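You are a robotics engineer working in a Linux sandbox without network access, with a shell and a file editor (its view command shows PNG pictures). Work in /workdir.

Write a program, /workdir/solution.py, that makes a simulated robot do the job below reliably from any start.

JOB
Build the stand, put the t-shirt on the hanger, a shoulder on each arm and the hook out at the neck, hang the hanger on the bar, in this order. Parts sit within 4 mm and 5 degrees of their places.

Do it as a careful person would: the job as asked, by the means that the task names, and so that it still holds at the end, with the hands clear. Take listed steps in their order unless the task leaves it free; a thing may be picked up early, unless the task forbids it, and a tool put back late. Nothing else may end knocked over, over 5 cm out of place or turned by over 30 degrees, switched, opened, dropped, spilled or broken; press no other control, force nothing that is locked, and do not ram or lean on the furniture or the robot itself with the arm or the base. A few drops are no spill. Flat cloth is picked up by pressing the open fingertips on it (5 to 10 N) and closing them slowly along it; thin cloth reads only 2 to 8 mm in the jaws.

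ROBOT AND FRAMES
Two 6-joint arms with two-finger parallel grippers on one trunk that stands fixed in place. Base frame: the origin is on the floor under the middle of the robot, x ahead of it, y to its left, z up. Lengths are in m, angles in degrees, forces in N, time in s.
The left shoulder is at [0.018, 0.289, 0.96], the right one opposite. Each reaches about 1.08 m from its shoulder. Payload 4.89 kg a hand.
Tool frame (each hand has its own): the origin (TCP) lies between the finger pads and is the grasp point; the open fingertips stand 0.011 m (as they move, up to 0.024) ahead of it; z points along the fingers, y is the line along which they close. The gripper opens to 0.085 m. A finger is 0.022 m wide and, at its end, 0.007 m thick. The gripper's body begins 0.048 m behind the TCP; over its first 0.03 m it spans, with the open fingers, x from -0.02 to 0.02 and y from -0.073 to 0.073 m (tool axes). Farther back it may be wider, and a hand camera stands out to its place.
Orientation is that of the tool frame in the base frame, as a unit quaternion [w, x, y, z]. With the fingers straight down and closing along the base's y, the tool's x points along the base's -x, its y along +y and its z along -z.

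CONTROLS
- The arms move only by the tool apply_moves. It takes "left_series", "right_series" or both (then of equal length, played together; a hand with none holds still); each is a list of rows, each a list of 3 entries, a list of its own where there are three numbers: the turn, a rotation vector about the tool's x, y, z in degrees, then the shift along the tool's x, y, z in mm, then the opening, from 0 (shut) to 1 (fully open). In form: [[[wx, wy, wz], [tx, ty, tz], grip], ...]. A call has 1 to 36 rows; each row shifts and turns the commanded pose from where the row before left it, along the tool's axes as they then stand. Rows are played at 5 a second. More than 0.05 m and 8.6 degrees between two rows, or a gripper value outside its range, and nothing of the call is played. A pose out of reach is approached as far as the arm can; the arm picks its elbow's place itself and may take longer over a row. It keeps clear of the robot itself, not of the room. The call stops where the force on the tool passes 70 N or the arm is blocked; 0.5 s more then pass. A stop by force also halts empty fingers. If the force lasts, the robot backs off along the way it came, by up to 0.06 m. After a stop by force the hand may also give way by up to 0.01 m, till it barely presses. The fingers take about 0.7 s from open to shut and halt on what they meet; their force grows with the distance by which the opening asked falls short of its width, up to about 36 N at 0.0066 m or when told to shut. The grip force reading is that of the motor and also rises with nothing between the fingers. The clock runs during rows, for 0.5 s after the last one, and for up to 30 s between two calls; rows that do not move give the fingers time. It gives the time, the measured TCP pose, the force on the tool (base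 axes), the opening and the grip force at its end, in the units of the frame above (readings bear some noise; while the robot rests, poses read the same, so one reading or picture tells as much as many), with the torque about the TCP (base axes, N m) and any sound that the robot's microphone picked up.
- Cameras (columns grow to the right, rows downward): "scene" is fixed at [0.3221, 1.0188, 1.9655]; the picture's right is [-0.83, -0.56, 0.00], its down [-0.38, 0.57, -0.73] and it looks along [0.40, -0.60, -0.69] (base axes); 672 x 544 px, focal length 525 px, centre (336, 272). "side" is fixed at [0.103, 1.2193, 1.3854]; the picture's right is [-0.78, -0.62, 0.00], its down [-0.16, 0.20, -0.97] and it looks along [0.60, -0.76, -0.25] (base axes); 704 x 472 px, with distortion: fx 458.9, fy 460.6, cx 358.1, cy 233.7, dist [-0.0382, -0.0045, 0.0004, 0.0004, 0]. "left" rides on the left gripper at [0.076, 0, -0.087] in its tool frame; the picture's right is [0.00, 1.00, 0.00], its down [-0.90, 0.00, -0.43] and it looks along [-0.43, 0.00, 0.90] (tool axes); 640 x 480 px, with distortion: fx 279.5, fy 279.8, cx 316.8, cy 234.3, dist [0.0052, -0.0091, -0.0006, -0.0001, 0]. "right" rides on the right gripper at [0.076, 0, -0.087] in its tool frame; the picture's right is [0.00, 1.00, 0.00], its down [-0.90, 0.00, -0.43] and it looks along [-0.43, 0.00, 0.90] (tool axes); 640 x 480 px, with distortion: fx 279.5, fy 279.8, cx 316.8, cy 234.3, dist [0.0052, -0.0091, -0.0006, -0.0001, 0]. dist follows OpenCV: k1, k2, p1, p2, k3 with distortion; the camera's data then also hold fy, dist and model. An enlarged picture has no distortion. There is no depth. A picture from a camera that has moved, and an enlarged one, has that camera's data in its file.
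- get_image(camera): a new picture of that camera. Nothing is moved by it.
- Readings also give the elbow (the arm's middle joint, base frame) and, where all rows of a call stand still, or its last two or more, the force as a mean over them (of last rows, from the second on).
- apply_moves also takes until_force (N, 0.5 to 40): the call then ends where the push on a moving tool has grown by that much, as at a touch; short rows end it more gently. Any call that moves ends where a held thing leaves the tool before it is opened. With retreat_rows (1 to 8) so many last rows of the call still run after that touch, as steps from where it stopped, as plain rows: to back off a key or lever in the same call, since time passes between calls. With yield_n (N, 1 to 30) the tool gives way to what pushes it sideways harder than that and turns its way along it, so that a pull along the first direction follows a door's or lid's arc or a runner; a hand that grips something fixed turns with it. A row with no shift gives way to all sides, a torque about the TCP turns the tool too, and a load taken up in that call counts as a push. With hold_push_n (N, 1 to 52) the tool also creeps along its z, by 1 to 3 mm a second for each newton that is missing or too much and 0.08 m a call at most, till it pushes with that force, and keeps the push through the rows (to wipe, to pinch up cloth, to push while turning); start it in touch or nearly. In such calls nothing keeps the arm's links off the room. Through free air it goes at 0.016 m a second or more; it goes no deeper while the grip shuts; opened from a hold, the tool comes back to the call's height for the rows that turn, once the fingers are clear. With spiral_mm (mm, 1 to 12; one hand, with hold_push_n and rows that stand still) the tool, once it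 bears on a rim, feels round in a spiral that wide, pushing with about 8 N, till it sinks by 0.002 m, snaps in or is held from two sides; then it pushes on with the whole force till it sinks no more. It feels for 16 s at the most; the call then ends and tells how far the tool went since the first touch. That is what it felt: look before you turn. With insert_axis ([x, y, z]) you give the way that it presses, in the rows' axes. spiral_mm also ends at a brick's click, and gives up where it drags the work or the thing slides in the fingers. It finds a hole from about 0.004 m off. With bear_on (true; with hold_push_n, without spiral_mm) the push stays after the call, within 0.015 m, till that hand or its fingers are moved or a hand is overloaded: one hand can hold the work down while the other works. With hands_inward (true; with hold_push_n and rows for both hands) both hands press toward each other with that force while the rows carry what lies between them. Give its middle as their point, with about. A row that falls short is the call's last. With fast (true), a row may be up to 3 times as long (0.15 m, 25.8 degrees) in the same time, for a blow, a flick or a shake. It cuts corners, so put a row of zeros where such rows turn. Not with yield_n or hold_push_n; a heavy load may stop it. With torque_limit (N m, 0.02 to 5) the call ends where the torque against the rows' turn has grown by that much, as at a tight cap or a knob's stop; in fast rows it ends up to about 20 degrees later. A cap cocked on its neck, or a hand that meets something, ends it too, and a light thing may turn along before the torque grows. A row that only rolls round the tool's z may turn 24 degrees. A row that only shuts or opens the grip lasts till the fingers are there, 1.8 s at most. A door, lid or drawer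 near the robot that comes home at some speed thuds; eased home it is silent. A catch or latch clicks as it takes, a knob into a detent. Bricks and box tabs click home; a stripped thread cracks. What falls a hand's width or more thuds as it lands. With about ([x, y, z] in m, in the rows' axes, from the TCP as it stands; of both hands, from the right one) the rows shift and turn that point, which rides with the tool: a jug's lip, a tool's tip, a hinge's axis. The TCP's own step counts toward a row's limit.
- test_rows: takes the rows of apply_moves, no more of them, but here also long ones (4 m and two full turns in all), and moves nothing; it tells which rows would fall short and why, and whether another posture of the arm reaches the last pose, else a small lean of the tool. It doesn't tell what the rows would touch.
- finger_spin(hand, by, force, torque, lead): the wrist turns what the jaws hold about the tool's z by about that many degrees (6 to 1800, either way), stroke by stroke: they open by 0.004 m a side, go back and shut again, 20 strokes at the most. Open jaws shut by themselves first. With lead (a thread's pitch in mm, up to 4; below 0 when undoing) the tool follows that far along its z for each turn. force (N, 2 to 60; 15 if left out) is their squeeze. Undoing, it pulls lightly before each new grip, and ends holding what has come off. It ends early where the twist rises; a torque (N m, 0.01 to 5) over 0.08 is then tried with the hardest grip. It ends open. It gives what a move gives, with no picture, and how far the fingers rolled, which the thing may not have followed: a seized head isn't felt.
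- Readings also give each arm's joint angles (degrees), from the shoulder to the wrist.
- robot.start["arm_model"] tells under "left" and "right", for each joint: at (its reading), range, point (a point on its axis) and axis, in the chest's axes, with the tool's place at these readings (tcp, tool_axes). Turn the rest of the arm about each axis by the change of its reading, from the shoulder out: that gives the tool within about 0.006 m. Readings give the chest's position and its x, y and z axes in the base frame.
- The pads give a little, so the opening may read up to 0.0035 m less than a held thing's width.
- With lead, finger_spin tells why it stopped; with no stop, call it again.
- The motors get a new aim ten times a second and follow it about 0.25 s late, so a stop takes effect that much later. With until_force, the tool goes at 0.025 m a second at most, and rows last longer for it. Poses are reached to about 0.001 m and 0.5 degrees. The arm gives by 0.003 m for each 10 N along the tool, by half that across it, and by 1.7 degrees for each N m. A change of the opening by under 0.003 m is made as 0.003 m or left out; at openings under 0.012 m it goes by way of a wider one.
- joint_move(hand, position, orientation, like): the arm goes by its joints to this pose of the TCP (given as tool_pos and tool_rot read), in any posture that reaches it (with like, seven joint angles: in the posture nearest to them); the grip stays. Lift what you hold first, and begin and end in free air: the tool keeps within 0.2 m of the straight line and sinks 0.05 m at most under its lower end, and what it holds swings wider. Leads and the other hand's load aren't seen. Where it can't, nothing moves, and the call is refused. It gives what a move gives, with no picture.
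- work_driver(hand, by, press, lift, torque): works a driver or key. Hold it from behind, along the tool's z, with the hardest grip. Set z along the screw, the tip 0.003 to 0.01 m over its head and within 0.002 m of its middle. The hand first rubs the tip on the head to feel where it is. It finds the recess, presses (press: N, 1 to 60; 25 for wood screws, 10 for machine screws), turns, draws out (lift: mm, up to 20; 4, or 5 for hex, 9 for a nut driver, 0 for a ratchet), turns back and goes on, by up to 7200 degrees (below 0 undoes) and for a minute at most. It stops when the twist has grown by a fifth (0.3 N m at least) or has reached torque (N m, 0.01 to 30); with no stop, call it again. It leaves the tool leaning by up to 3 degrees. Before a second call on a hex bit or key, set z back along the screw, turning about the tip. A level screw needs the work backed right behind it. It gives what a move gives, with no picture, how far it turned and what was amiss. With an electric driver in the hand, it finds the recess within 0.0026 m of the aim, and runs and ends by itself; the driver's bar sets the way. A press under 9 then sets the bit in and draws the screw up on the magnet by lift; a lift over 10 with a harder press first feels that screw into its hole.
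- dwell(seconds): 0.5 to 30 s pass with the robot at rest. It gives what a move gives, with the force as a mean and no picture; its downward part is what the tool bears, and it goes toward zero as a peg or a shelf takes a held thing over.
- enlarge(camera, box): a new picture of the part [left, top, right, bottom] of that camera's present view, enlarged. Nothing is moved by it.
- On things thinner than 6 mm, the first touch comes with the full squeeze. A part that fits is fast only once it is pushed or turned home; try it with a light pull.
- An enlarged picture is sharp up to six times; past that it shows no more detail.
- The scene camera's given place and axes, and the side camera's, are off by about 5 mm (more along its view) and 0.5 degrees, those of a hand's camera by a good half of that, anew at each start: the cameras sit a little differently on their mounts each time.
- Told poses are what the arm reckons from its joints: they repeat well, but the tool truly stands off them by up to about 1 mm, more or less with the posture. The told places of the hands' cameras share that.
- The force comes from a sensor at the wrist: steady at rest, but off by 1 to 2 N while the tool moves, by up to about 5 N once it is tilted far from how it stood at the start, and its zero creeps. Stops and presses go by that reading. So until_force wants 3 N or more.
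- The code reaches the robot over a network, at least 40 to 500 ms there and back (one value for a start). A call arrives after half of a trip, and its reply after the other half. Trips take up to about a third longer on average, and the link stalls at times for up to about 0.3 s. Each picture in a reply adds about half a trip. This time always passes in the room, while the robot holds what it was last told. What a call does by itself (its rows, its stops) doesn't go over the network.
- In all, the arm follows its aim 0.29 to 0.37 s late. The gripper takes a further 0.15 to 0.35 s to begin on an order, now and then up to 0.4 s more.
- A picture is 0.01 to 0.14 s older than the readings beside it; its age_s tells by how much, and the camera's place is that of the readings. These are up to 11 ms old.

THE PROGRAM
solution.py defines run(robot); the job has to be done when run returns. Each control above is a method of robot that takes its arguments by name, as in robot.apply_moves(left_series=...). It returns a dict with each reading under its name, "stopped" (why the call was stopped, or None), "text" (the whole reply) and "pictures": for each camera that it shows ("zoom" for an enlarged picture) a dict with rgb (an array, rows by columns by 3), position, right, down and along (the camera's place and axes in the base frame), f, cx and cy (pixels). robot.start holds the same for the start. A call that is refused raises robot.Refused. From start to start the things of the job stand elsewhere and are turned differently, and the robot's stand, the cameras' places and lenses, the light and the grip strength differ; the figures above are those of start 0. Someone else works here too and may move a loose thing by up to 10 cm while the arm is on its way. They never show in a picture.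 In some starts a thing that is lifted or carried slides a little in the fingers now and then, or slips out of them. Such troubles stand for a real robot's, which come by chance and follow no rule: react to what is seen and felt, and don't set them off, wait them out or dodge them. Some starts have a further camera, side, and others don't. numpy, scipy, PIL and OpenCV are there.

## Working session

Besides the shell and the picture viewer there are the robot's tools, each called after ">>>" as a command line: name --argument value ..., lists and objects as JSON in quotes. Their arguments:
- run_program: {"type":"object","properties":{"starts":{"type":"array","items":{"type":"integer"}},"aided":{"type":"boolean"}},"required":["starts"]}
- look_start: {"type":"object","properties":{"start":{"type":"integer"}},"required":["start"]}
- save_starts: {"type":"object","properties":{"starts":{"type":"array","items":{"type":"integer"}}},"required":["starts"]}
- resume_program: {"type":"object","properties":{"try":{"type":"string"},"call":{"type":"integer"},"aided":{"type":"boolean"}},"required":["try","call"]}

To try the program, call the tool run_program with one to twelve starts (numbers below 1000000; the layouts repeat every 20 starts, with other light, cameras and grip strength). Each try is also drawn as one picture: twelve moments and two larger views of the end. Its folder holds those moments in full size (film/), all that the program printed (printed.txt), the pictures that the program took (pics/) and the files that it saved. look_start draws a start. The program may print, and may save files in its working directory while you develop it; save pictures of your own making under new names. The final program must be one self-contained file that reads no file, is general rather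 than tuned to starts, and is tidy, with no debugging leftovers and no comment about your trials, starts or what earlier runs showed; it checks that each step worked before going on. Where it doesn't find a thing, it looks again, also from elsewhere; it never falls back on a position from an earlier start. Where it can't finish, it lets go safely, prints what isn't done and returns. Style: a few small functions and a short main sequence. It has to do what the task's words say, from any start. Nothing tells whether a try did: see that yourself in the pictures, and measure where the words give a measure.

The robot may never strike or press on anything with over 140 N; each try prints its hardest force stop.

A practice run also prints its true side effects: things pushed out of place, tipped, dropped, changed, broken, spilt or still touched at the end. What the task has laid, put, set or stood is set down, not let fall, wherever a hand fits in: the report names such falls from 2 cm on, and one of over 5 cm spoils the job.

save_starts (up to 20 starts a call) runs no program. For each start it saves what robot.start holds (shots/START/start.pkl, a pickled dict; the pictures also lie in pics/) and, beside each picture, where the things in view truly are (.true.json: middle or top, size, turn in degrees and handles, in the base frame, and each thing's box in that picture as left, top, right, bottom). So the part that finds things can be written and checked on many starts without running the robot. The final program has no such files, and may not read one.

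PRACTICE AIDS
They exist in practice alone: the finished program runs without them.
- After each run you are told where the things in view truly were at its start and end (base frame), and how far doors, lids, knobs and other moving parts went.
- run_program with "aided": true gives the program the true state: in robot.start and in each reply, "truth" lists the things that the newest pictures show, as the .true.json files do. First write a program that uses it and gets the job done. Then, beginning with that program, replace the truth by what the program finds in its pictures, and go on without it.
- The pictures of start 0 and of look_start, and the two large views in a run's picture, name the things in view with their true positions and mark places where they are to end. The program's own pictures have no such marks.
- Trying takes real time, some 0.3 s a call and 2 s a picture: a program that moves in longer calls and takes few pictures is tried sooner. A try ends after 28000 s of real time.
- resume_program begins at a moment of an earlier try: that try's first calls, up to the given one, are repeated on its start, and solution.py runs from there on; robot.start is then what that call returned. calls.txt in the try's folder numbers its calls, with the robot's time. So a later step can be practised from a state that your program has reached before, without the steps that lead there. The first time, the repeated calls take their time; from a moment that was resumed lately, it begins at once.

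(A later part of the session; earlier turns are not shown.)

```bash
cd /workdir && cat src/i_stand.py
```

```text
# ---------------------------------------------------------------- building the stand

class Joint:
    """Where a part goes on a post: the heights of the mouth that it enters and of its seat, and the mouth's shape."""

    def __init__(self, kind, mouth, seat, shape):
        self.kind, self.mouth, self.seat, self.shape = kind, mouth, seat, shape


TUBE_END = [rod(-0.04, 0, 0.008)]
JOINTS = [Joint('tube', SOCKET_TOP, 0.732, [rod(0, 0.0001, 0.00845), rod(-0.03, 0, 0.0143)]),
          Joint('joiner', 1.067, 1.032, TUBE_END),
          Joint('tube', 1.108, 1.073, [rod(0, 0.0001, 0.00845), rod(-0.04, 0, 0.0125)]),
          Joint('hook', 1.408, 1.108, TUBE_END),
          Joint('head', 1.408, 1.372, TUBE_END)]
BAR_JOINT = Joint('bar', 1.444, 1.415, [rod(-0.029, 0, 0.004), rod(-0.05, -0.029, 0.0125)])
KNOB_JOINT = Joint('knob', 1.444, 1.431, [rod(-0.013, 0, 0.004), rod(-0.029, -0.013, 0.0135), rod(-0.013, -0.029, 0.0135)])
HOVER, BAR_HEIGHT = 0.035, 1.424
GIVE = 0.0005  # how far a level hand gives for each N
BAR_GIVE = 0.008  # how far the bar's far eye gives in the grip for each N m
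SPRING_BACK = 0.015  # how far the posts bend at the top before their joints give
PECKS = [0 * X] + [0.002 * heading(a) for a in (0, 180, 60, 240, 120, 300)]


def on_post(rig, hand, height):
    return np.r_[rig.sockets[hand][:2], height]


def seatings(rig, hand, joint, G):
    """(ease, pose at the mouth) of the ways in which a hand can seat a part that it holds by grip G."""
    room = Room(rig, hand, gap=0.045, load=NOTHING, beside=NOTHING, without=[hand, 'bar'])
    mouth = on_post(rig, hand, joint.mouth)
    if joint.kind in ROUND:
        yaws = [outward(hand, mouth) - SIDE[hand] * yaw for yaw in (0, -12, 12, -25, 25, -40, 40)]
    else:
        yaws = [yaw_of(rig.sockets[hand] - rig.sockets[OTHER[hand]])]
    for yaw in yaws:
        P = frame(mouth - (0.2 * heading(yaw) if joint is BAR_JOINT else 0), turn(Z, yaw))
        if (ease := room.ease(shifted(P @ G, 0.025 * Z), shifted(P @ G, (joint.seat - joint.mouth) * Z))) > 0:
            yield ease, P


def easiest(ways):
    """The first of (ease, ...) tuples with room to spare, else the easiest; (0,) if there is none."""
    return choose(iter_chain(ways, [(0.0,)]), lambda way: way[0] + 1e-9, '')


def passing(rig, giver, server, joint, G):
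    """The easiest meeting that gives the server a grip for the joint. The server itself passes only the bar, to take it anew."""
    if giver == server:
        wanted = top_grips('bar') if joint is BAR_JOINT else []
    else:
        wanted = (G2 for G2 in side_grips(joint.kind, server) if easiest(seatings(rig, server, joint, G2))[0] > 0.3)
    return easiest(meetings(rig, giver, joint.kind, G, wanted))


def plans(rig, joint, server):
    """(ease, hand, part, part pose, grip) of the ways to get a part into the server's hand."""
    for hand in (server, OTHER[server]):
        onward = {}
        for part in sorted((p for p in rig.loose if p.kind == joint.kind), key=lambda p: -p.middle[1] * (1 if p.kind == 'tube' else SIDE[hand])):
            for ease, P, G in pickups(rig, part, hand):
                key = G.round(3).tobytes()
                if key not in onward:
                    onward[key] = (easiest(seatings(rig, hand, joint, G)) if hand == server else passing(rig, hand, server, joint, G))[0]
                yield min(ease, onward[key] + 0.01 * ease), hand, part, P, G


def fetch(rig, joint, server):
    """Picks up a part for the joint, after a fresh look at it; returns the hand that has it. One that lies badly is moved first."""
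    seen, last = [], []
    for attempt in range(11):
        ease, *plan = easiest(plans(rig, joint, server))
        unseen = [part for part in rig.loose if part.kind == joint.kind and part not in seen]
        if not ease and not unseen:
            pics = survey(rig, attempt)
            if attempt > 1 and joint.kind in FIGURES:
                rig.loose += distinct([part for pic in pics for part in hemmed_in(rig, ground_of(pic), joint.kind)[:1]], 0.06)
            continue
        hand, part = plan[:2] if ease else (HANDS[int(unseen[0].middle[1] < 0)], unseen[0])
        park(rig, OTHER[hand])
        if not ease or part not in last or np.linalg.norm(part.middle - looked) > 0.025:
            looked, last = part.middle, inspect(rig, hand, part)
            seen += last
        elif pick(rig, *plan) and part.score != ROUGH:
            return hand
        else:
            set_down(rig, hand)
    raise Failed(f'no {joint.kind} is to be had')


def bring(rig, joint, server):
    """Gets a part into the server's hand, held so that it can be seated; returns its pose at the mouth."""
    for _ in range(5):
        hand = next((h for h in HANDS if holds(rig, h)), None) or fetch(rig, joint, server)
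        G = np.linalg.inv(rig.held[hand].pose)
        ease, *poses = easiest(seatings(rig, hand, joint, G))
        if hand == server and ease:
            return poses[0]
        ease, *poses = passing(rig, hand, server, joint, G)
        if ease:
            hand_over(rig, hand, *poses)
        else:
            set_down(rig, hand)
    raise Failed(f'the {server} hand gets no good hold of the {joint.kind}')


def views_of(rig, hand, point, count):
    """Pictures of a point from different sides: by this hand's camera if it shows the point, and by the other hand's."""
    other, own = OTHER[hand], camera_at(rig, hand, rig.pose(hand))
    pics = [zoom_on(rig, hand, point, 0.15)] if in_view(own, point - 0.025 * Z) and in_view(own, point + 0.025 * Z) else []

    def likeness(way):
        return max([0.62] + [tool(point, *way)[:3, 2] @ unit(point - pic['position']) for pic in pics])

    while len(pics) < count:
        leans = (82, 102) if rig.held[hand].kind in ('head', 'knob') else (65, 80, 102, 52)  # from above, a finger hides these two
        ways = sorted(product(varied(rig, 60, 70, 50, 40, 30, 20, 10) * SIDE[hand], leans), key=likeness)
        views = [(distance, *way, SIDE[other] * roll, off)
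                 for way in ways if likeness(way) < 0.9 for distance, roll, off in product((0.3, 0.4), (0, 45, 90), (25, 12))]
        pics.append(look_at(rig, other, point, 0.19, views))
    return pics


def compare(rig, hand, post, joint, end, views=2):
    """The poses of a post's mouth and of the held part's end above it. Both come from the same pictures, whose errors cancel."""
    mouth, lean = on_post(rig, post, joint.mouth), 0.015 + 0.045 * (joint.mouth - SOCKET_TOP)
    pics = views_of(rig, hand, (mouth + end[:3, 3]) / 2, views)
    dome = SOLIDS['knob'][-1:] if joint is KNOB_JOINT else []
    return (locate(pics, frame(mouth), joint.shape, [lean, lean, 0.004], f'top of the {post} post')[:3, 3],
            locate(pics, end, ENDS[joint.kind], [0.03 if joint is BAR_JOINT else 0.014, 0.014, 0.012], joint.kind, dome))


def forward(T):
    return heading(yaw_of(T[:3, 2]))


@contextmanager
def hovering(rig, hand, P):
    """Brings the held part from the front to just above the pose P, and draws the hand back afterwards."""
    T = shifted(P, HOVER * Z) @ np.linalg.inv(rig.held[hand].pose)
    park(rig, OTHER[hand])
    travel(rig, hand, shifted(T, -0.07 * forward(T)))
    try:
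        if not holds(rig, hand) or rig.go(hand, T, step=0.02):
            raise Failed('the part slipped')
        yield
    finally:
        rig.go(hand, shifted(rig.pose(hand), -0.07 * forward(T)), step=0.025)


def feel_in(place, depth=0.01, force=4, enough=0.62):
    """Pecks round a mouth till the part goes in. `place` moves it by an offset from there and returns its height."""
    for spot in PECKS:
        place(spot + 0.004 * Z, step=0.01)
        if place(spot - depth * Z, step=0.0012, options=dict(until_force=force)) < -enough * depth:
            return spot
        place(spot + 0.004 * Z, step=0.01)
    place(HOVER * Z, step=0.01)
    raise Failed('the part does not go in')


def placer(rig, hand, P):
    G = np.linalg.inv(rig.held[hand].pose)

    def place(offset, **how):
        rig.go(hand, shifted(P, offset) @ G, **how)
        return (rig.pose(hand) @ np.linalg.inv(G))[2, 3] - P[2, 3]

    return place


def slide_home(rig, hand, place, way):
    """Lowers a part along `way` till it bears on its seat, and opens the jaws. A part that binds in the grip then slides home."""
    for force in (6, 14):
        place(way + 0.006 * Z, step=0.004, options=dict(until_force=force))
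        above = place(way - 0.012 * Z, step=0.0012, options=dict(until_force=force)) - way[2]
        if above < 0.005 or not holds(rig, hand):
            break
    if holds(rig, hand) and not -0.006 < above < np.clip(-way[2] - 0.01, 0.02, 0.04):
        place(HOVER * Z, step=0.01)
        raise Failed(f'the {rig.held[hand].kind} finds no seat')
    let_go(rig, hand)


def press_from_above(rig, hand, top):
    """Presses on a knob with the side of the shut fingers, harder each time, till it snaps home."""
    T, snaps = tool(top + 0.011 * Z, yaw_of(rig.pose(hand)[:3, 2]), 90), rig.snaps
    rig.go(hand, shifted(T, 0.015 * Z - 0.07 * T[:3, 2]), rest=2, grips={hand: 0})
    rig.go(hand, shifted(T, 0.015 * Z))
    for force in (40, 55):
        down = shifted(T, -(0.005 + force * GIVE) * Z)
        rig.go(hand, [down] * 4 + [shifted(T, 0.015 * Z)], step=0.003)
        if rig.snaps > snaps:
            break
    rig.go(hand, [shifted(T, 0.02 * Z), shifted(T, 0.02 * Z - 0.07 * T[:3, 2])], step=0.02)


def enter(rig, hand, joint, P):
    """Lines the hovering part up with its mouth and starts it there; returns its pose at the mouth."""
    for look in range(5):
        mouth, end = compare(rig, hand, hand, joint, held_pose(rig, hand))
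        rig.held[hand] = Part(joint.kind, np.linalg.inv(rig.pose(hand)) @ end)
        P = frame(mouth, P[:3, :3])
        place = placer(rig, hand, P)
        place(HOVER * Z, step=0.02)
        if np.linalg.norm((mouth - end[:3, 3])[:2]) < 0.007 and end[2, 2] > np.cos(np.radians(2 + look / 2)):
            park(rig, OTHER[hand])
            spot = feel_in(place, 0.006 if joint is KNOB_JOINT else 0.01, 9 if joint.mouth == SOCKET_TOP else 4)
            if not holds(rig, hand):
                raise Failed(f'the {joint.kind} slipped')
            return shifted(P, spot)
    raise Failed(f'the {joint.kind} does not line up')


def mount(rig, hand, joint):
    """Puts one part on a post."""
    P = bring(rig, joint, hand)
    with hovering(rig, hand, P):
        P = enter(rig, hand, joint, P)
        if joint.mouth == SOCKET_TOP:
            rig.sockets[hand] = np.r_[P[:2, 3], SOCKET_TOP]
        way = on_post(rig, hand, P[2, 3] + joint.seat - joint.mouth) - P[:3, 3]
        slide_home(rig, hand, placer(rig, hand, P), way)
        if joint.kind == 'hook':
            rig.fixed[hand, 'hook'] = Part('hook', shifted(P, way)).balls()
    raise_post(rig, hand, max(rig.fixed[hand][-1, 2], joint.seat + max(b[2] for _, b, _ in SOLIDS[joint.kind])))


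def beside_pin(rig, hand):
    """Whether the post's head is seen to stand off from under the held knob."""
    spot = np.r_[held_pose(rig, hand)[:2, 3], BAR_JOINT.seat]
    shape = [rod(0.012, 0, 0.0135), rod(-0.025, 0, 0.0125)]
    with suppress(Failed):
        head = locate([zoom_on(rig, hand, spot, 0.12)], frame(spot), shape, [0.025, 0.025, 0.002], f'head of the {hand} post')
        return np.linalg.norm((head[:3, 3] - spot)[:2]) > 0.008
    return False


def mount_knob(rig, hand):
    P, snaps = bring(rig, KNOB_JOINT, hand), rig.snaps
    with hovering(rig, hand, P):
        upright = (P - enter(rig, hand, KNOB_JOINT, P))[:3, 3] * [1, 1, 0]
        if np.linalg.norm(upright) > 0.004:
            rig.go(hand, shifted(rig.pose(hand), upright), step=0.003, options=dict(until_force=5))
        rig.go(hand, shifted(rig.pose(hand), -0.04 * Z), step=0.0012, options=dict(until_force=30))
        if rig.snaps == snaps and beside_pin(rig, hand):
            rig.go(hand, shifted(rig.pose(hand), 0.045 * Z), step=0.01)
            raise Failed('the knob went past its pin')
        let_go(rig, hand, 0.015 * Z)
    if rig.snaps == snaps:
        press_from_above(rig, hand, P[:3, 3] + 0.018 * Z)
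    if rig.snaps == snaps:
        print(f'the {hand} knob did not click')
    raise_post(rig, hand, KNOB_JOINT.seat + 0.031)


def bar_between(left, right, up=Z):
    """The pose of the bar whose eyes are in line with two points, with the left eye's foot on the first."""
    along = unit(left - right)
    across = unit(np.cross(up, along))
    return frame(left - 0.2 * along, np.column_stack([along, across, np.cross(along, across)]))


def measure_bar(rig):
    """Finds where along it the left hand holds the bar, and how its eyes are rolled."""
    travel(rig, 'left', frame(MEETING_PLACE + 0.15 * Z, turn(Z, 90)) @ np.linalg.inv(rig.held['left'].pose))
    eye = rig.held['left'].pose @ frame([0.2, 0, 0.008])
    eye = rig.pose('left') @ shifted(eye, -eye[1, 3] * Y)
    pic = zoom_on(rig, 'left', eye[:3, 3], 0.11)
    shape, (along, across, _) = [rod(z, -z, 0.0135) for z in (0.008, -0.008)], eye[:3, :3].T
    for play, rolls in ((0.018, (0, 30, -30, -60, -90, -120)), (0.002, (0,))):
        fits = (edge_fit(pic, eye @ frame(0 * X, turn(X, roll)), shape, [play * along, 0.006 * across], [16 * along]) for roll in rolls)
        _, eye = choose(fits, lambda fit: fit[0], 'the bar is not seen in the hand')
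    rig.held['left'] = Part('bar', np.linalg.inv(rig.pose('left')) @ eye @ frame([-0.2, 0, -0.008]))


def far_eye_placer(rig, near, far):
    """As `placer`, for the bar's right eye over the pin `far`, while its left eye rides on the other pin at `near`."""
    G, free = np.linalg.inv(rig.held['left'].pose), rig.torque('left')

    def place(offset, **how):
        left, right = near + min(offset[2] + 0.01, 0) * Z, far + offset
        rig.go('left', bar_between(right + 0.4 * unit(left - right), right) @ G, swing=0.3, **how)
        borne = (free - rig.torque('left')) @ unit(np.cross(left - right, Z))
        return placed(rig.pose('left') @ np.linalg.inv(G), -0.2 * X)[2] - far[2] + max(borne, 0) * BAR_GIVE

    return place


def mount_bar(rig):
    """Puts the bar's left eye on its pin, then the right one, and lowers the bar."""
    P = bring(rig, BAR_JOINT, 'left')
    measure_bar(rig)
    if not any(seatings(rig, 'left', BAR_JOINT, np.linalg.inv(rig.held['left'].pose))):
        raise Failed('the bar is rolled too far in the hand')
    with hovering(rig, 'left', P @ frame(0.004 * Z, turn(Y, 1.2))):
        bar = held_pose(rig, 'left')
        near, left = compare(rig, 'left', 'left', BAR_JOINT, bar @ frame(0.2 * X), 1)
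        far, right = compare(rig, 'left', 'right', BAR_JOINT, bar @ frame(-0.2 * X))
        bar = bar_between(left[:3, 3], right[:3, 3], bar[:3, 2] + right[:3, 2])
        far += placed(bar, -0.2 * X) - right[:3, 3]
        rig.held['left'] = Part('bar', np.linalg.inv(rig.pose('left')) @ bar)
        place = placer(rig, 'left', bar_between(near, far + 0.016 * Z))
        place(HOVER * Z, step=0.02, swing=1.5)
        near = near + feel_in(place) - 0.01 * Z
        try:
            lower = far_eye_placer(rig, near, far)
            slide_home(rig, 'left', lower, feel_in(lower, 0.007, enough=0.3) + (BAR_JOINT.seat - BAR_JOINT.mouth) * Z)
        except Failed:
            place(HOVER * Z, step=0.01, swing=1.5)
            raise
    rig.fixed['bar'] = chain(*(on_post(rig, h, BAR_HEIGHT) for h in HANDS), 0.02)


def steer(rig, hand, room, grips, poses):
    """Takes a mounted part at the first pose, by one of the grips, and leads it slowly through the others."""
    G = choose(grips, lambda G: room.ease(*(P @ G for P in poses)), f'the part is out of the {hand} hand\'s reach')
    travel(rig, hand, poses[0] @ G @ frame(-0.07 * Z), 0.5)
    rig.go(hand, poses[0] @ G, step=0.02)
    rig.jaws(hand, 0, 1)
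    rig.go(hand, [P @ G for P in poses[1:]], step=0.0025, swing=2, rest=8)


def aim_hook(rig, hand):
    """Looks at a side hook from above and turns it on its post till it points outward. Tells whether it had to."""
    P = frame(on_post(rig, hand, JOINTS[3].seat + 0.001), turn(Z, yaw_of(rig.sockets[hand] - rig.sockets[OTHER[hand]])))
    views = [(distance, yaw * SIDE[hand], lean, 0, 20)
             for lean, distance, yaw in product((35, 45, 55), (0.26, 0.34), varied(rig, -15, -30, 0, 15, -45))]
    pic = look_at(rig, hand, placed(P, 0.025 * X), 0.15, views)
    score, seen = edge_fit(pic, P @ frame(0 * X, turn(Y, 6)), SOLIDS['hook'] + ENDS['hook'][:1], [0.016 * X, 0.014 * Y], [40 * Z])
    off = wrap(yaw_of(seen[:3, 0]) - yaw_of(P[:3, 0]))
    if score < 0.4:
        raise Failed(f'the {hand} hook is not seen where it should be')
    if turned := abs(off) > 2.2:
        room, grips = Room(rig, hand, gap=0.04, without=[hand, (hand, 'hook')]), [shifted(G, -0.002 * Z) for G in side_grips('hook', hand)]
        steer(rig, hand, room, grips, [frame(seen[:3, 3], P[:3, :3] @ turn(Z, yaw)) for yaw in (off, 0)])
        back_off(rig, hand)
    return turned


def rail(rig):
    """The pose that the bar's middle has on upright posts, with y along the bar."""
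    left, right = (on_post(rig, hand, BAR_HEIGHT) for hand in HANDS)
    return frame((left + right) / 2, turn(Z, yaw_of(left - right) - 90))


def measure_rail(rig):
    """The bar's pose, and how far it stands ahead of the sockets, if that is enough to matter."""
    B = rail(rig)
    views = [(distance, yaw, lean, 0, 25) for distance, lean, yaw in product((0.2, 0.26, 0.35), (140, 130, 120), varied(rig, -35, -45, -25, -55))]
    pic = look_at(rig, 'left', placed(B, 0.09 * Y), 0.28, views)
    score, B = edge_fit(pic, B, [rod(y * Y, (y + 0.035) * Y, 0.008) for y in np.linspace(-0.04, 0.135, 6)], [0.05 * B[:3, 0]], [6 * Z])
    if score < 0.2:
        raise Failed('the bar is not seen where it should be')
    lean = (np.linalg.inv(rail(rig)) @ B)[0, 3]
    return B, lean if abs(lean) > 0.0035 else 0


def hold_upright(rig, B, lean):
    """The posts have play in their joints: takes the bar in the left hand and draws it over the sockets. Returns its pose there."""
    poses = [B @ frame(-x * X) for x in (0, lean + np.sign(lean) * SPRING_BACK, lean)]
    grips = [grip([0, 0.11, 0.0005], yaw, 90, 90) for yaw in (-20, -30, -10)]
    steer(rig, 'left', Room(rig, 'left', gap=0.045, without=['left', 'bar']), grips, poses)
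    return poses[-1]


def straighten(rig):
    """Sets leaning posts upright. Tells whether it had to."""
    B, lean = measure_rail(rig)
    if lean:
        hold_upright(rig, B, lean)
        back_off(rig, 'left')
    return bool(lean)


def true_up(rig):
    """Goes over the hooks and the posts till all of them are found right."""
    for _ in range(9):
        doubt = False
        for step, *args in ((aim_hook, 'right'), (aim_hook, 'left'), (straighten,)):
            try:
                doubt |= step(rig, *args)
            except Failed as trouble:
                print(trouble)
                doubt = True
        if not doubt:
            break
    for hand in HANDS:
        park(rig, hand)
    if doubt:
        raise Failed('the posts or the hooks are not true')


def persist(rig, step, *args):
    """Tries a step up to six times. After a failure it looks over the table anew; a part in hand is taken anew only after three."""
    def once(rig, attempt):
        in_hand = [hand for hand in HANDS if holds(rig, hand)]
        if attempt and (not in_hand or attempt == 2):
            survey(rig, attempt)
        if in_hand and attempt == 3:
            set_down(rig, in_hand[0])
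        step(rig, *args)

    retry(rig, once, 6)


def build_stand(rig):
    for hand in HANDS:
        calibrate(rig, hand)
    retry(rig, survey, 3)
    for joint, hand in product(JOINTS, HANDS):
        persist(rig, mount, hand, joint)
    persist(rig, mount_bar)
    for hand in HANDS:
        persist(rig, mount_knob, hand)
    with suppress(Failed):
        true_up(rig)
```

```bash
cd /workdir && cat src/j_shirt.py src/k_hanger.py
```

```text
# ---------------------------------------------------------------- spreading the shirt

SLEEVE_UP = tool([0.6, 0.24, 1.4], -20, 15, 28)
NECK_LEVEL = SLEEVE_UP[:3, 3] + [0.002, 0.008, -0.317]  # under the held sleeve, as high as the neck hangs
FINGERTIP, COLLAR_HEIGHT = 0.024, 0.05
# Headings and offsets of the jaws: beside the edge of an open neck, or right into a narrow one.
PINCHES = [(122, [0, 0, 0]), (148, [0.005, -0.008, 0.008]), (135, [0, -0.004, 0.012]), (115, [-0.005, 0.002, 0.002])]


def has_cloth(rig, hand):
    return 0.0005 < rig.gap(hand) < 0.012


def bench(rig):
    """Where the collar is laid down: x runs toward the hem, y toward the sleeve that the left hand holds."""
    B = rail(rig)
    return frame([B[0, 3] - 0.3, 0.02, TABLE], turn(Z, -8) @ B[:3, :3])


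def sleeve_in(pics, near):
    """The corner of the cloth that lies nearest to the left hand."""
    view = TopView(pics, [*near[:2], 0.733], (0.3, 0.3), 0.002)
    cloth = ndimage.binary_opening(ndimage.binary_closing(view.share['purple'] > 0.9, iterations=2), iterations=3)
    labels, count = ndimage.label(cloth)
    sizes = np.bincount(labels.ravel())[1:] * view.pixel ** 2
    if not count or sizes.max() < 0.012:
        raise Failed('the shirt is not in sight')
    heap = view.point(np.argwhere(labels == 1 + sizes.argmax())[:, ::-1])
    reach = heap @ heading(135)
    return heap[reach > reach.max() - 0.008].mean(0) + [-0.002, 0.008, 0]


def hoist_sleeve(rig, attempt):
    """Pinches the tip of the sleeve and draws it up till the shirt hangs free."""
    if rig.sleeve is None:
        survey(rig, attempt)
    if rig.sleeve is None:
        raise Failed('the shirt is not in sight')
    near, rig.sleeve, rig.fixed['shirt'] = rig.sleeve, None, NOTHING
    spots = near - 0.07 * Y, near + 0.07 * Y
    rig.sleeve = sleeve_in([look_at(rig, 'left', spot, 0.9, from_above('left', spot, 0.36)) for spot in spots], near + [0.08, -0.07, 0])
    T = tool([*rig.sleeve[:2], TABLE + FINGERTIP], 135)
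    travel(rig, 'right', neck_view(75), 1)
    travel(rig, 'left', shifted(T, 0.1 * Z), 0.6)
    rig.go('left', [shifted(T, 0.02 * Z), T], step=0.03)
    rig.jaws('left', 0, 1)
    if has_cloth(rig, 'left'):
        rig.go('left', [shifted(T, 0.256 * Z), tool(SLEEVE_UP[:3, 3] + 0.12 * Y, 45, 8), SLEEVE_UP], step=0.048, swing=8.5, rest=8)
    if not has_cloth(rig, 'left'):
        let_go(rig, 'left', 0.1 * Z)
        raise Failed('the left hand has no hold of the sleeve')


def put_sleeve_down(rig):
    """Lets the hanging shirt down on its front and draws the sleeve out to the left, where it can be taken anew."""
    x = bench(rig)[0, 3]
    rig.sleeve = np.array([x + 0.06, 0.62, TABLE + 0.035])
    travel(rig, 'left', tool([x + 0.11, 0.27, 1.3], -10, 18, 120))
    rig.go('left', [tool([x + 0.13, 0.37, 0.95], -135), tool(rig.sleeve, -120)], step=0.048, swing=8.5)
    let_go(rig, 'left', 0.1 * Z)


def neck_view(yaw):
    return sighting(NECK_LEVEL - 0.055 * Y, 0.24, yaw, 90, 0, 25)


def cloth_on(pic, grid):
    """Which points of a grid a picture shows as cloth, and how bright."""
    pixels = project(pic, grid)
    r, g, b = np.moveaxis(cv2.GaussianBlur(sample(pic['rgb'].astype(np.float32), pixels), (0, 0), 1), -1, 0)
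    return (r > 1.35 * g) & (b > 0.88 * g - 3) & (sample(pic['clear'], pixels) > 0.99), r


def lip_in(pic, spots):
    """For each of the spots at the neck's level, how clearly a picture shows the right edge of a dark, slanting slit there."""
    middle = NECK_LEVEL - 0.055 * Y
    ahead, toward = middle - pic['position'], spots - pic['position']
    across = unit(np.cross(ahead, Z))
    down, right = np.mgrid[-20:21, -130:130][..., None] / 1000
    darkness = []
    for slant in np.arange(0.2, 0.9, 0.1):
        cloth, red = cloth_on(pic, middle + (right + slant * down) * across - down * Z)
        darkness.append((cloth * np.log(np.clip(np.median(np.r_[red[cloth], 1]) / (red + 1), 1, 4))).mean(0))
    edges = ndimage.correlate1d(darkness, [0.15, 0.2, 0.3, 0.35, 0, -0.45, -0.35, -0.2, 0]).max(0)
    return np.interp((toward @ across) * (ahead @ ahead) / (toward @ ahead), right[0, :, 0], edges)


def find_neck(rig):
    """The middle of the collar's back edge; None if it is hidden."""
    spots = NECK_LEVEL + np.array([radius * heading(yaw) for radius in np.arange(0.03, 0.09, 0.001) for yaw in range(-170, -10)])
    scores = []
    for yaw in (75, 50, 25):
        rig.go('right', neck_view(yaw), step=0.048, swing=8.5, grips={'right': 1})
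        scores.append(lip_in(rig.picture('right'), spots))
    best = np.sum(scores, 0).argmax()
    return spots[best] if np.median(scores, 0)[best] > 0.33 else None


def sleeve_roll(rig):
    return joints_for('left', SLEEVE_UP)[5] - rig.joints('left')[5]


def face_neck(rig):
    """Turns the hanging shirt till its neck faces the right hand; returns where the neck is."""
    for look, roll in enumerate((65, 120, -190, -125, -60, 0)):
        if (neck := find_neck(rig)) is not None:
            off = yaw_of(neck - NECK_LEVEL) + 86
            if abs(off) <= 30 + 3 * look:
                return neck
            roll = np.clip(sleeve_roll(rig) + 1.1 * off, -210, 120)
        travel(rig, 'left', SLEEVE_UP @ frame(0 * Z, turn(Z, roll)), rest=10)
    raise Failed('the neck is not in sight')


def pinch_collar(rig, neck, yaw, offset):
    """Puts one finger into the neck, slides it down toward the shoulder seam and shuts the jaws on the collar's back.

    Tells whether they hold a single layer."""
    T = tool(neck, yaw_of(neck - NECK_LEVEL) + yaw, 90, -22) @ frame(offset)
    way = [0, 0, -0.006], [0, -0.012, -0.004], [0.004, -0.013, 0.01], [0.035, -0.014, 0.01]
    rig.go('right', [T @ frame(-0.085 * Z), T @ frame(-0.05 * Z)], step=0.048, grips={'right': 0.27})
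    rig.go('right', [T @ frame(p) for p in way], step=0.015)
    if rig.jaws('right', 0, 1) <= 0.0022 and has_cloth(rig, 'right'):
        return True
    let_go(rig, 'right', -0.12 * T[:3, 2])
    return False


def collar_up(rig):
    return bench(rig) @ tool([0, 0, COLLAR_HEIGHT + FINGERTIP], 90, 45)


def lay_down(rig):
    """Lays the shirt on its front, with the neck toward the robot, and lets go of the sleeve."""
    span = np.linalg.norm((rig.pose('left') - rig.pose('right'))[:3, 3]) - 0.012
    wide, W = np.sqrt(span ** 2 - 0.1 ** 2) - 0.01, bench(rig)
    way = [(0.155, 0.52, 0), (0.19, 0.36, 0), (0.185, 0.245, 0), (0.09, 0.11 + COLLAR_HEIGHT, 0.4), (0, COLLAR_HEIGHT, 1)]
    roll = sleeve_roll(rig) - np.clip(sleeve_roll(rig), -60, 60)  # so that the sleeve is not twisted far
    left = [W @ tool([x + 0.08 * f, wide, FINGERTIP + max(z - 0.1 * (1 - f), 0.03)], -25, 30, roll + 30 - 60 * f) for x, z, f in way]
    right = [W @ tool([x, 0, FINGERTIP + z], 70 + 20 * f, 45 - 15 * f) for x, z, f in way]
    rig.move(step=0.048, swing=8.5, rest=3, left=[shifted(blend(rig.pose('left'), left[0], 0.4), [0, 0.04, 0.03]), left[0]],
             right=[blend(rig.pose('right'), right[0], 0.5), right[0]])
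    if not has_cloth(rig, 'right') or rig.move(step=0.03, left=left[1:] + left[-1:], right=right[1:] + [collar_up(rig)]):
        raise Failed('the shirt slipped')
    rig.sleeve = left[-1][:3, 3]
    rig.jaws('left', 0.6, 1)
    rig.go('left', shifted(left[-1], [-0.03, 0.04, 0.1]), step=0.048)


def open_neck(rig, attempt):
    """Gets the shirt to lie on its front, with the back of its collar held up by the right hand."""
    retry(rig, hoist_sleeve, 3)
    try:
        if not any(pinch_collar(rig, face_neck(rig), *pinch) for pinch in PINCHES):
            raise Failed('the right hand missed the collar')
        lay_down(rig)
    except Failed:
        let_go(rig, 'right', [-0.03, -0.12, 0.1])
        put_sleeve_down(rig)
        raise


# ---------------------------------------------------------------- putting the shirt on the hanger

HOOK_BACK = np.array([-0.022, 0, 0.042])
FIRST_ARM = [rod(a, b, 0.0025) for line in (np.linspace([-0.168, 0, -0.1215], [-0.03, 0, -0.1215], 3),
                                            np.linspace([-0.17, 0, -0.087], [-0.048, 0, -0.037], 3)) for a, b in zip(line, line[1:])]
STRETCH_GIVE = 0.0006  # how far the two hands together give for each N between them
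BARE_WIRE = 0.052  # how much of each arm shows in the neck of a shirt that sits evenly


def stem_grip(lean=0):
    """The pads are a little wider than the stem is long, so they sit on it askew."""
    along = turn(X, -lean) @ -Y
    return frame(0 * Z, turn(Y, -5)) @ aim(0.001 * Z - 0.006 * along, along, Z)


def fallen(hanger):
    return hanger.pose[2, 3] < HANGER_HEIGHT - 0.01


def stem_grips(rig, part):
    """(ease, pose, grip); the jaws may come down a little turned, and then turn the hanger to that pose."""
    room = Room(rig, 'left', gap=0.03, without=[part, 'shirt'])
    for lean, twist in product(range(0, 41, 2), (5, 2, 8, -1, 11, -4, 14)):
        P = part.pose @ frame(0 * Z, turn(Y, twist))
        T = above_table(P @ stem_grip(lean))
        G = np.linalg.inv(P) @ T
        q = joints_for('left', shifted(rig.hanger_rest @ G if fallen(part) else T, 0.09 * Z))
        yield min(3.5 * room.ease(T, shifted(T, 0.09 * Z)), 0 if q is None else (q[2] - 12) / 12), P, G


def find_hanger(rig, attempt):
    """Looks at the hanger from close by. It lies on its rest or, if it has slipped from the hand, on the table."""
    known = next((part for part in rig.loose if part.kind == 'hanger'), None)
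    if not known:
        raise Failed('the hanger is not in sight')
    spot = placed(known.pose, [0.03 * attempt, 0, -0.04])
    pic = look_at(rig, 'left', spot, 0.6, from_above('left', spot, 0.36))
    levels = [HANGER_HEIGHT] + [TABLE + 0.003] * (rig.hanger_rest is not None)
    guesses = [known] + [part for z in levels for part in hangers(TopView([pic], [*spot[:2], z], (0.3, 0.36), 0.003))]
    score, P = max((edge_fit(pic, guess.pose, SOLIDS['hanger'], [0.02 * X, 0.02 * Y], [6 * Z]) for guess in guesses), key=lambda fit: fit[0])
    rig.loose[rig.loose.index(known)] = part = Part('hanger', P)
    if score < 0.3:
        raise Failed('the hanger is not where it was seen')
    return part


def fetch_hanger(rig, attempt):
    """Takes the hanger by its stem in the left hand. Only on its rest do the fingers reach far enough round the stem."""
    part = find_hanger(rig, attempt)
    ease, *plan = easiest(stem_grips(rig, part))
    if not ease:
        raise Failed('the hanger is out of reach')
    clean = pick(rig, 'left', part, *plan)
    if rig.hanger_rest is None:
        rig.hanger_rest = plan[0]
    if not clean or fallen(part):
        put_hanger_back(rig)
        raise Failed('the left hand has no firm hold of the hanger')


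def put_hanger_back(rig):
    room = Room(rig, 'left', gap=0.03, load=NOTHING, without=['shirt'])
    poses = (holding(rig, 'left', rig.hanger_rest @ frame(0 * Z, turn(X, -lean))) for lean in range(0, 41, 2))
    T = choose(poses, lambda T: 3.5 * room.ease(T, shifted(T, 0.09 * Z)), "the hanger's rest is out of reach")
    travel(rig, 'left', shifted(T, 0.09 * Z))
    rig.go('left', T, step=0.005, options=dict(until_force=12))
    let_go(rig, 'left', 0.06 * Z)
    rig.loose.append(Part('hanger', rig.hanger_rest))


def square_grip(rig):
    """Leans the hook and the first arm's tip on the table, which turns the hanger till it stands square to the fingers."""
    rig.held['left'] = Part('hanger', np.linalg.inv(stem_grip()))
    T = holding(rig, 'left', frame([bench(rig)[0, 3], 0.6, TABLE + 0.026], turn(Z, 135) @ turn(X, 90) @ turn(X + Z, 25)))
    travel(rig, 'left', shifted(T, 0.08 * Z))
    rig.go('left', [T, T, shifted(T, 0.04 * Z)], step=0.01)


def measure_hanger(rig):
    """Finds, from the side, how far the hanger is tipped in the left hand."""
    H = held_pose(rig, 'left')
    x, y, z = H[:3, :3].T
    score, H = edge_fit(rig.picture('right'), H, FIRST_ARM, [0.002 * y], [12 * x, 16 * z])
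    if score > 0.5:
        rig.held['left'] = Part('hanger', np.linalg.inv(rig.pose('left')) @ H)


def holding(rig, hand, H):
    return H @ np.linalg.inv(rig.held[hand].pose)


def tension(rig):
    """How hard the collar pulls at the hanger."""
    return np.linalg.norm(rig.force('left')[:2])


def lead(rig, stances, **how):
    """Moves the hanger and the right hand through pairs of poses, and goes on after a stop if its force has passed.

    Returns how many of the pairs were reached."""
    corners = np.array([(held_pose(rig, 'left'), rig.pose('right'))] + stances)[..., :3, 3].reshape(-1, 6)
    reached, pinched = 0, has_cloth(rig, 'right')
    for _ in range(3):
        hanger, right = zip(*stances[reached:])
        if not rig.move(left=[holding(rig, 'left', H) for H in hanger], right=list(right), **how):
            return len(stances)
        if not holds(rig, 'left'):
            raise Failed('the hanger slipped')
        away = np.linalg.norm(corners - np.r_[held_pose(rig, 'left')[:3, 3], rig.pose('right')[:3, 3]], axis=1)
        reached = np.argmin(away[:-1] + away[1:] - np.linalg.norm(np.diff(corners, axis=0), axis=1))
        if tension(rig) > 25 or pinched != has_cloth(rig, 'right'):
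            break
    return reached


def level_hanger(rig, x, y, z, yaw):
    """The hanger lying level with its first tip at a point of the bench, pointing along `yaw`."""
    return bench(rig) @ frame([x, y, z], turn(Z, yaw + 180) @ turn(X, 90)) @ frame([0.184, 0, 0.104])


def raised_hanger(rig):
    return level_hanger(rig, 0.1, 0.27, 0.075, 76)


def stance(H, x, z, above, yaw, lean=52):
    """The hanger's pose, and the right hand's over its point (x, z), at `yaw` to the way in which the first arm points."""
    return H, tool(placed(H, [x, above, z]), yaw_of(-H[:3, 0]) + yaw, lean)


def thread_way(rig, y=0.047, z=0.044):
    """The first arm enters the neck at (y, z) and goes on into the sleeve; the collar is drawn taut along the second."""
    T, H = collar_up(rig), raised_hanger(rig)
    return [(level_hanger(rig, -0.05, 0.12, 0.05, 60), T),
            (level_hanger(rig, -0.05, y - 0.012, z, 33), T),
            (level_hanger(rig, 0.015, y, z, 36), T),
            (level_hanger(rig, 0.036, 0.066, z + 0.002, 43), shifted(T, (z - 0.038) * Z)),
            (level_hanger(rig, 0.055, 0.09, 0.046, 50), shifted(T, [0.012, 0, 0.012])),
            stance(level_hanger(rig, 0.07, 0.16, 0.042, 65), -0.03, -0.13, 0.04, 28),
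            stance(level_hanger(rig, 0.068, 0.26, 0.042, 78), 0.06, -0.125, 0.036, 18),
            stance(H, 0.11, -0.118, 0.033, 15), stance(H, 0.16, -0.118, 0.033, 8), stance(H, 0.162, -0.16, 0.027, -15)]


def stretch(rig, attempt):
    """Carries the taut collar round the end of the second arm, on a circle about the stem so that no finger touches the wire."""
    H, radius = raised_hanger(rig), 0.265 - 0.003 * attempt - STRETCH_GIVE * tension(rig)
    first = yaw_of((np.linalg.inv(H) @ rig.pose('right'))[::2, 3])
    way = [stance(H, *(radius - 0.003 * max(angle + 21, 0)) * heading(angle)[:2], 0.014 + 0.004 * attempt, -87.6 - angle)
           for angle in np.linspace(min(first, -22), -11, 10)]
    return has_cloth(rig, 'right') and lead(rig, way, step=0.018, swing=7) >= len(way) - 1


def free_tip(rig, gap):
    """The taut collar can drag the arm's tip along, which pries the left jaws wider than `gap`. Shakes it off."""
    for reach in (0.012, 0.02, 0.028):
        if rig.gap('left') > gap + 0.0012:
            rig.go('right', [shifted(rig.pose('right'), up * Z) for up in (-reach, reach, 0)], step=0.01, rest=1)


def thread(rig):
    """Gets both of the hanger's arms in through the neck; if they don't go in, draws it out again."""
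    travel(rig, 'left', holding(rig, 'left', thread_way(rig)[0][0]))
    for way in (thread_way(rig), thread_way(rig, 0.051, 0.052), thread_way(rig, 0.043, 0.034)):
        measure_hanger(rig)
        gap, reached = rig.gap('left'), lead(rig, way, step=0.02)
        if reached == len(way) and tension(rig) > 7 and any(stretch(rig, attempt) for attempt in range(4)):
            return free_tip(rig, gap)
        lead(rig, way[reached::-1], step=0.03)
        if not has_cloth(rig, 'right'):
            break
    raise Failed('the hanger does not go into the shirt')


def lift_shirt(rig):
    """Lifts the hanger with the collar held beside its stem, and dips the first arm so that the sleeve slides out along it."""
    H = raised_hanger(rig)
    beside = np.linalg.inv(H) @ stance(H, 0.06, -0.025, 0.028, -10, 63)[1]
    lifts = (H[:3, 3] + [-0.03, -0.07, 0.16], 75, 33), ([0.49, 0, 1.1], 85, 60), ([0.48, 0.02, 1.26], 88, 60), ([0.48, 0.03, 1.26], 88, 8)
    poses = [H] + [frame(p, turn(Z, yaw + 180) @ turn(X, 90) @ turn(Z, dip)) for p, yaw, dip in lifts]
    stances = [stance(H, 0.17, -0.03, 0.02, -75), stance(H, 0.14, -0.03, 0.03, -70)] + [(P, P @ beside) for P in poses]
    for way, step in ((stances[:2], 0.014), (stances[2:3], 0.02), (stances[3:-1], 0.045), (stances[-1:], 0.045)):
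        if rest := way[lead(rig, way, step=step):]:
            rig.jaws('right', 0.2, 1)
            if lead(rig, rest, step=step) < len(rest):
                raise Failed('the shirt is caught')
    rig.jaws('right', 0.2, 1)
    rig.go('right', rig.pose('right') @ frame(-0.08 * Z), step=0.03)


def pass_hanger(rig):
    """Passes the dressed hanger to the right hand, which takes the hook's back between its flat pads."""
    way = [held_pose(rig, 'left'), frame([0.52, 0.04, 1.3], turn(Z, -40) @ turn(X, 58)), frame([bench(rig)[0, 3], 0, 1.3], turn(Z, 20) @ turn(X, 50))]
    along = turn(Y, 20) @ X
    T = way[-1] @ aim(HOOK_BACK - 0.013 * along - 0.003 * Z, along, -Z)
    rig.move(step=0.048, swing=8.5, left=[holding(rig, 'left', H) for H in way],
             right=[tool([0.46, -0.22, 1.36], 70, 60), tool([0.48, -0.25, 1.33], 35, 65), shifted(T @ frame(-0.07 * Z), [0, -0.03, 0.02])])
    retry(rig, lambda rig, attempt: take_over(rig, 'right', T @ frame((0, 0.012, -0.012)[attempt] * Y)), 3)
    back_off(rig, 'left', 0.1)


def measure_hook(rig):
    """Finds how the hanger has slid and turned in the right hand."""
    P = held_pose(rig, 'right') @ frame(HOOK_BACK)
    x, y, z = P[:3, :3].T
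    hook = [(a - HOOK_BACK, b - HOOK_BACK, r) for a, b, r in SOLIDS['hanger'][-9:]]
    score, P = edge_fit(zoom_on(rig, 'left', placed(P, 0.02 * X), 0.14), P, hook, [0.005 * x, 0.006 * z], [12 * y, 15 * z])
    if score > 0.3:
        rig.held['right'] = Part('hanger', np.linalg.inv(rig.pose('right')) @ P @ frame(-HOOK_BACK))


def neck_offset(pic, H):
    """How far toward the second arm the neck sits, judged by the bare stretch of the first."""
    down, along = np.mgrid[-10:10, -88:89] / 500
    wire = np.interp(abs(along), *np.transpose(HANGER_ARM[:4])) - 0.04 * abs(along)
    covered = ndimage.binary_opening(cloth_on(pic, placed(H, np.stack([along, 0 * along, wire - down], -1)))[0], np.ones((7, 3)))
    if not (covered[:, :10].any() and covered[:, -10:].any()):
        raise Failed('the shirt does not sit on both arms of the hanger')
    return BARE_WIRE + along[0, covered[11] & (along[0] <= 0)].max(initial=-BARE_WIRE)


def sleeve_edge(pic, H):
    """How far out the cloth reaches just under the first arm."""
    z, x = np.mgrid[-82:-68, -120:-40] / 500
    return x[0, np.argmax(np.r_[cloth_on(pic, placed(H, np.stack([x, 0 * x, z], -1)))[0].mean(0)[:-1], 1] > 0.6)]


def centre_shirt(rig):
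    """Holds the hanger upright and draws the near sleeve out till the neck sits evenly round the hook."""
    H = frame([bench(rig)[0, 3], -0.17, 1.45], turn(Z, -5))
    view = sighting(H[:3, 3] - 0.06 * Z, 0.33, -65, 86, 0, 25)
    rig.move(right=holding(rig, 'right', H), left=view, step=0.048, swing=8.5, rest=2, grips={'left': 1})
    for pulls in range(5):
        measure_hook(rig)
        H, pic = held_pose(rig, 'right'), rig.picture('left')
        off = neck_offset(pic, H)
        if off < 0.018 or pulls == 4:
            break
        T = H @ tool([sleeve_edge(pic, H) + 0.02, 0, -0.152], -38, 88)
        rig.go('left', [shifted(T @ frame(-0.13 * Z), 0.06 * Y), T @ frame(-0.09 * Z), T], step=0.04)
        rig.jaws('left', 0, 1)
        way = [H @ tool([-0.21 - out, 0, z], -38, 88) for out, z in ((0, -0.15), (off, -0.12))]
        rig.go('left', way, step=0.005, options=dict(until_force=7))
        rig.jaws('left', 1, 1)
        rig.go('left', [shifted(rig.pose('left') @ frame(-0.06 * Z), 0.06 * Y), view], step=0.048)


def insert_hanger(rig, attempt):
    for look in range(3):
        if all(part.kind != 'hanger' for part in rig.loose):
            survey(rig, 2 - look)
    retry(rig, open_neck, 3)
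    try:
        retry(rig, fetch_hanger, 4)
        square_grip(rig)
        thread(rig)
    except Failed:
        if holds(rig, 'left'):
            put_hanger_back(rig)
        let_go(rig, 'right', [0, -0.08, 0.1])
        raise


def dress_hanger(rig):
    retry(rig, insert_hanger, 3)
    lift_shirt(rig)
    pass_hanger(rig)
    centre_shirt(rig)


# ---------------------------------------------------------------- hanging it up

def hanging_way(P):
    """The hanger's poses as its hook goes over a point of the bar."""
    return [P @ frame(0 * Z, turn(Y, -tilt)) @ frame(-np.array([x, 0, z])) for x, z, tilt in
            ((0.3, 0, 0), (0.06, 0.02, 10), (0.016, 0.023, 10), (0.005, 0.038, 10), (0.004, 0.052, 6), (-0.001, 0.0625, 0))]


def hang_up(rig):
    """Hooks the hanger over the bar, which the left hand steadies till the shirt hangs still."""
    B = retry(rig, lambda rig, attempt: hold_upright(rig, *measure_rail(rig)), 2)
    room = Room(rig, 'right', gap=0.03, load=NOTHING, without=['bar'])
    spots = (B @ frame(-off * Y, turn(Z, yaw)) for off in np.arange(0, 0.11, 0.02) for yaw in (5, 15, 25))
    way = hanging_way(choose(spots, lambda P: room.ease(*(holding(rig, 'right', H) for H in hanging_way(P))), 'the bar is out of reach'))
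    for poses, step in ((way[:2], 0.025), (way[2:], 0.008)):
        if rig.go('right', [holding(rig, 'right', H) for H in poses], step=step, swing=3, rest=2) or not holds(rig, 'right'):
            raise Failed('the hanger did not get to the bar')
    back_off(rig, 'right', 0.12)
    shirt = placed(way[-1], lattice((4, 0, 4), (0.05, 0, 0.05))[:, 0] - 0.32 * Z)
    rig.fixed['shirt'] = np.insert(shirt.reshape(-1, 3), 3, 0.05, axis=1)
    travel(rig, 'right', sighting(placed(B, -0.27 * Z), 0.5, 50, 85, 0, 25), 1)
    back_off(rig, 'left')
    if cloth_on(rig.picture('right'), shirt[:, -5:])[0].mean() < 0.2:
        raise Failed('the shirt is not seen under the bar')


# ---------------------------------------------------------------- the job

def lay_hanger_down(rig, hand):
    """Brings the hanger's lower wire to the table, with the hook as low as the hand can go."""
    room = Room(rig, hand, load=NOTHING, without=['shirt'])
    spots = (bench(rig) @ frame([0.04, 0, 0.012], turn(Z, yaw) @ turn(X, tilt)) @ frame(0.12 * Z) for tilt, yaw in product((75, 55, 40, 20), (80, 60)))
    T = choose((holding(rig, hand, H) for H in spots), room.ease, 'no room to lay the hanger down')
    travel(rig, hand, shifted(T, [-0.06, 0, 0.4]))
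    rig.go(hand, T, step=0.02)


def empty_hands(rig):
    """Lowers whatever the hands hold to the table and lets go of it."""
    for hand in sorted(HANDS, key=lambda hand: holds(rig, hand)):
        if holds(rig, hand):
            (lay_hanger_down if rig.held[hand].kind == 'hanger' else set_down)(rig, hand)
        back_off(rig, hand)
        park(rig, hand)


def run(robot):
    rig = Rig(robot)
    to_do = {'build the stand': build_stand, 'put the shirt on the hanger': dress_hanger, 'hang the hanger on the bar': hang_up,
             'set the loaded stand true': true_up}
    try:
        for name, step in list(to_do.items()):
            step(rig)
            del to_do[name]
        print('the job is done')
    except Failed as trouble:
        print(f'{trouble}; not done: {", ".join(to_do)}')
        with suppress(Failed):
            empty_hands(rig)
```

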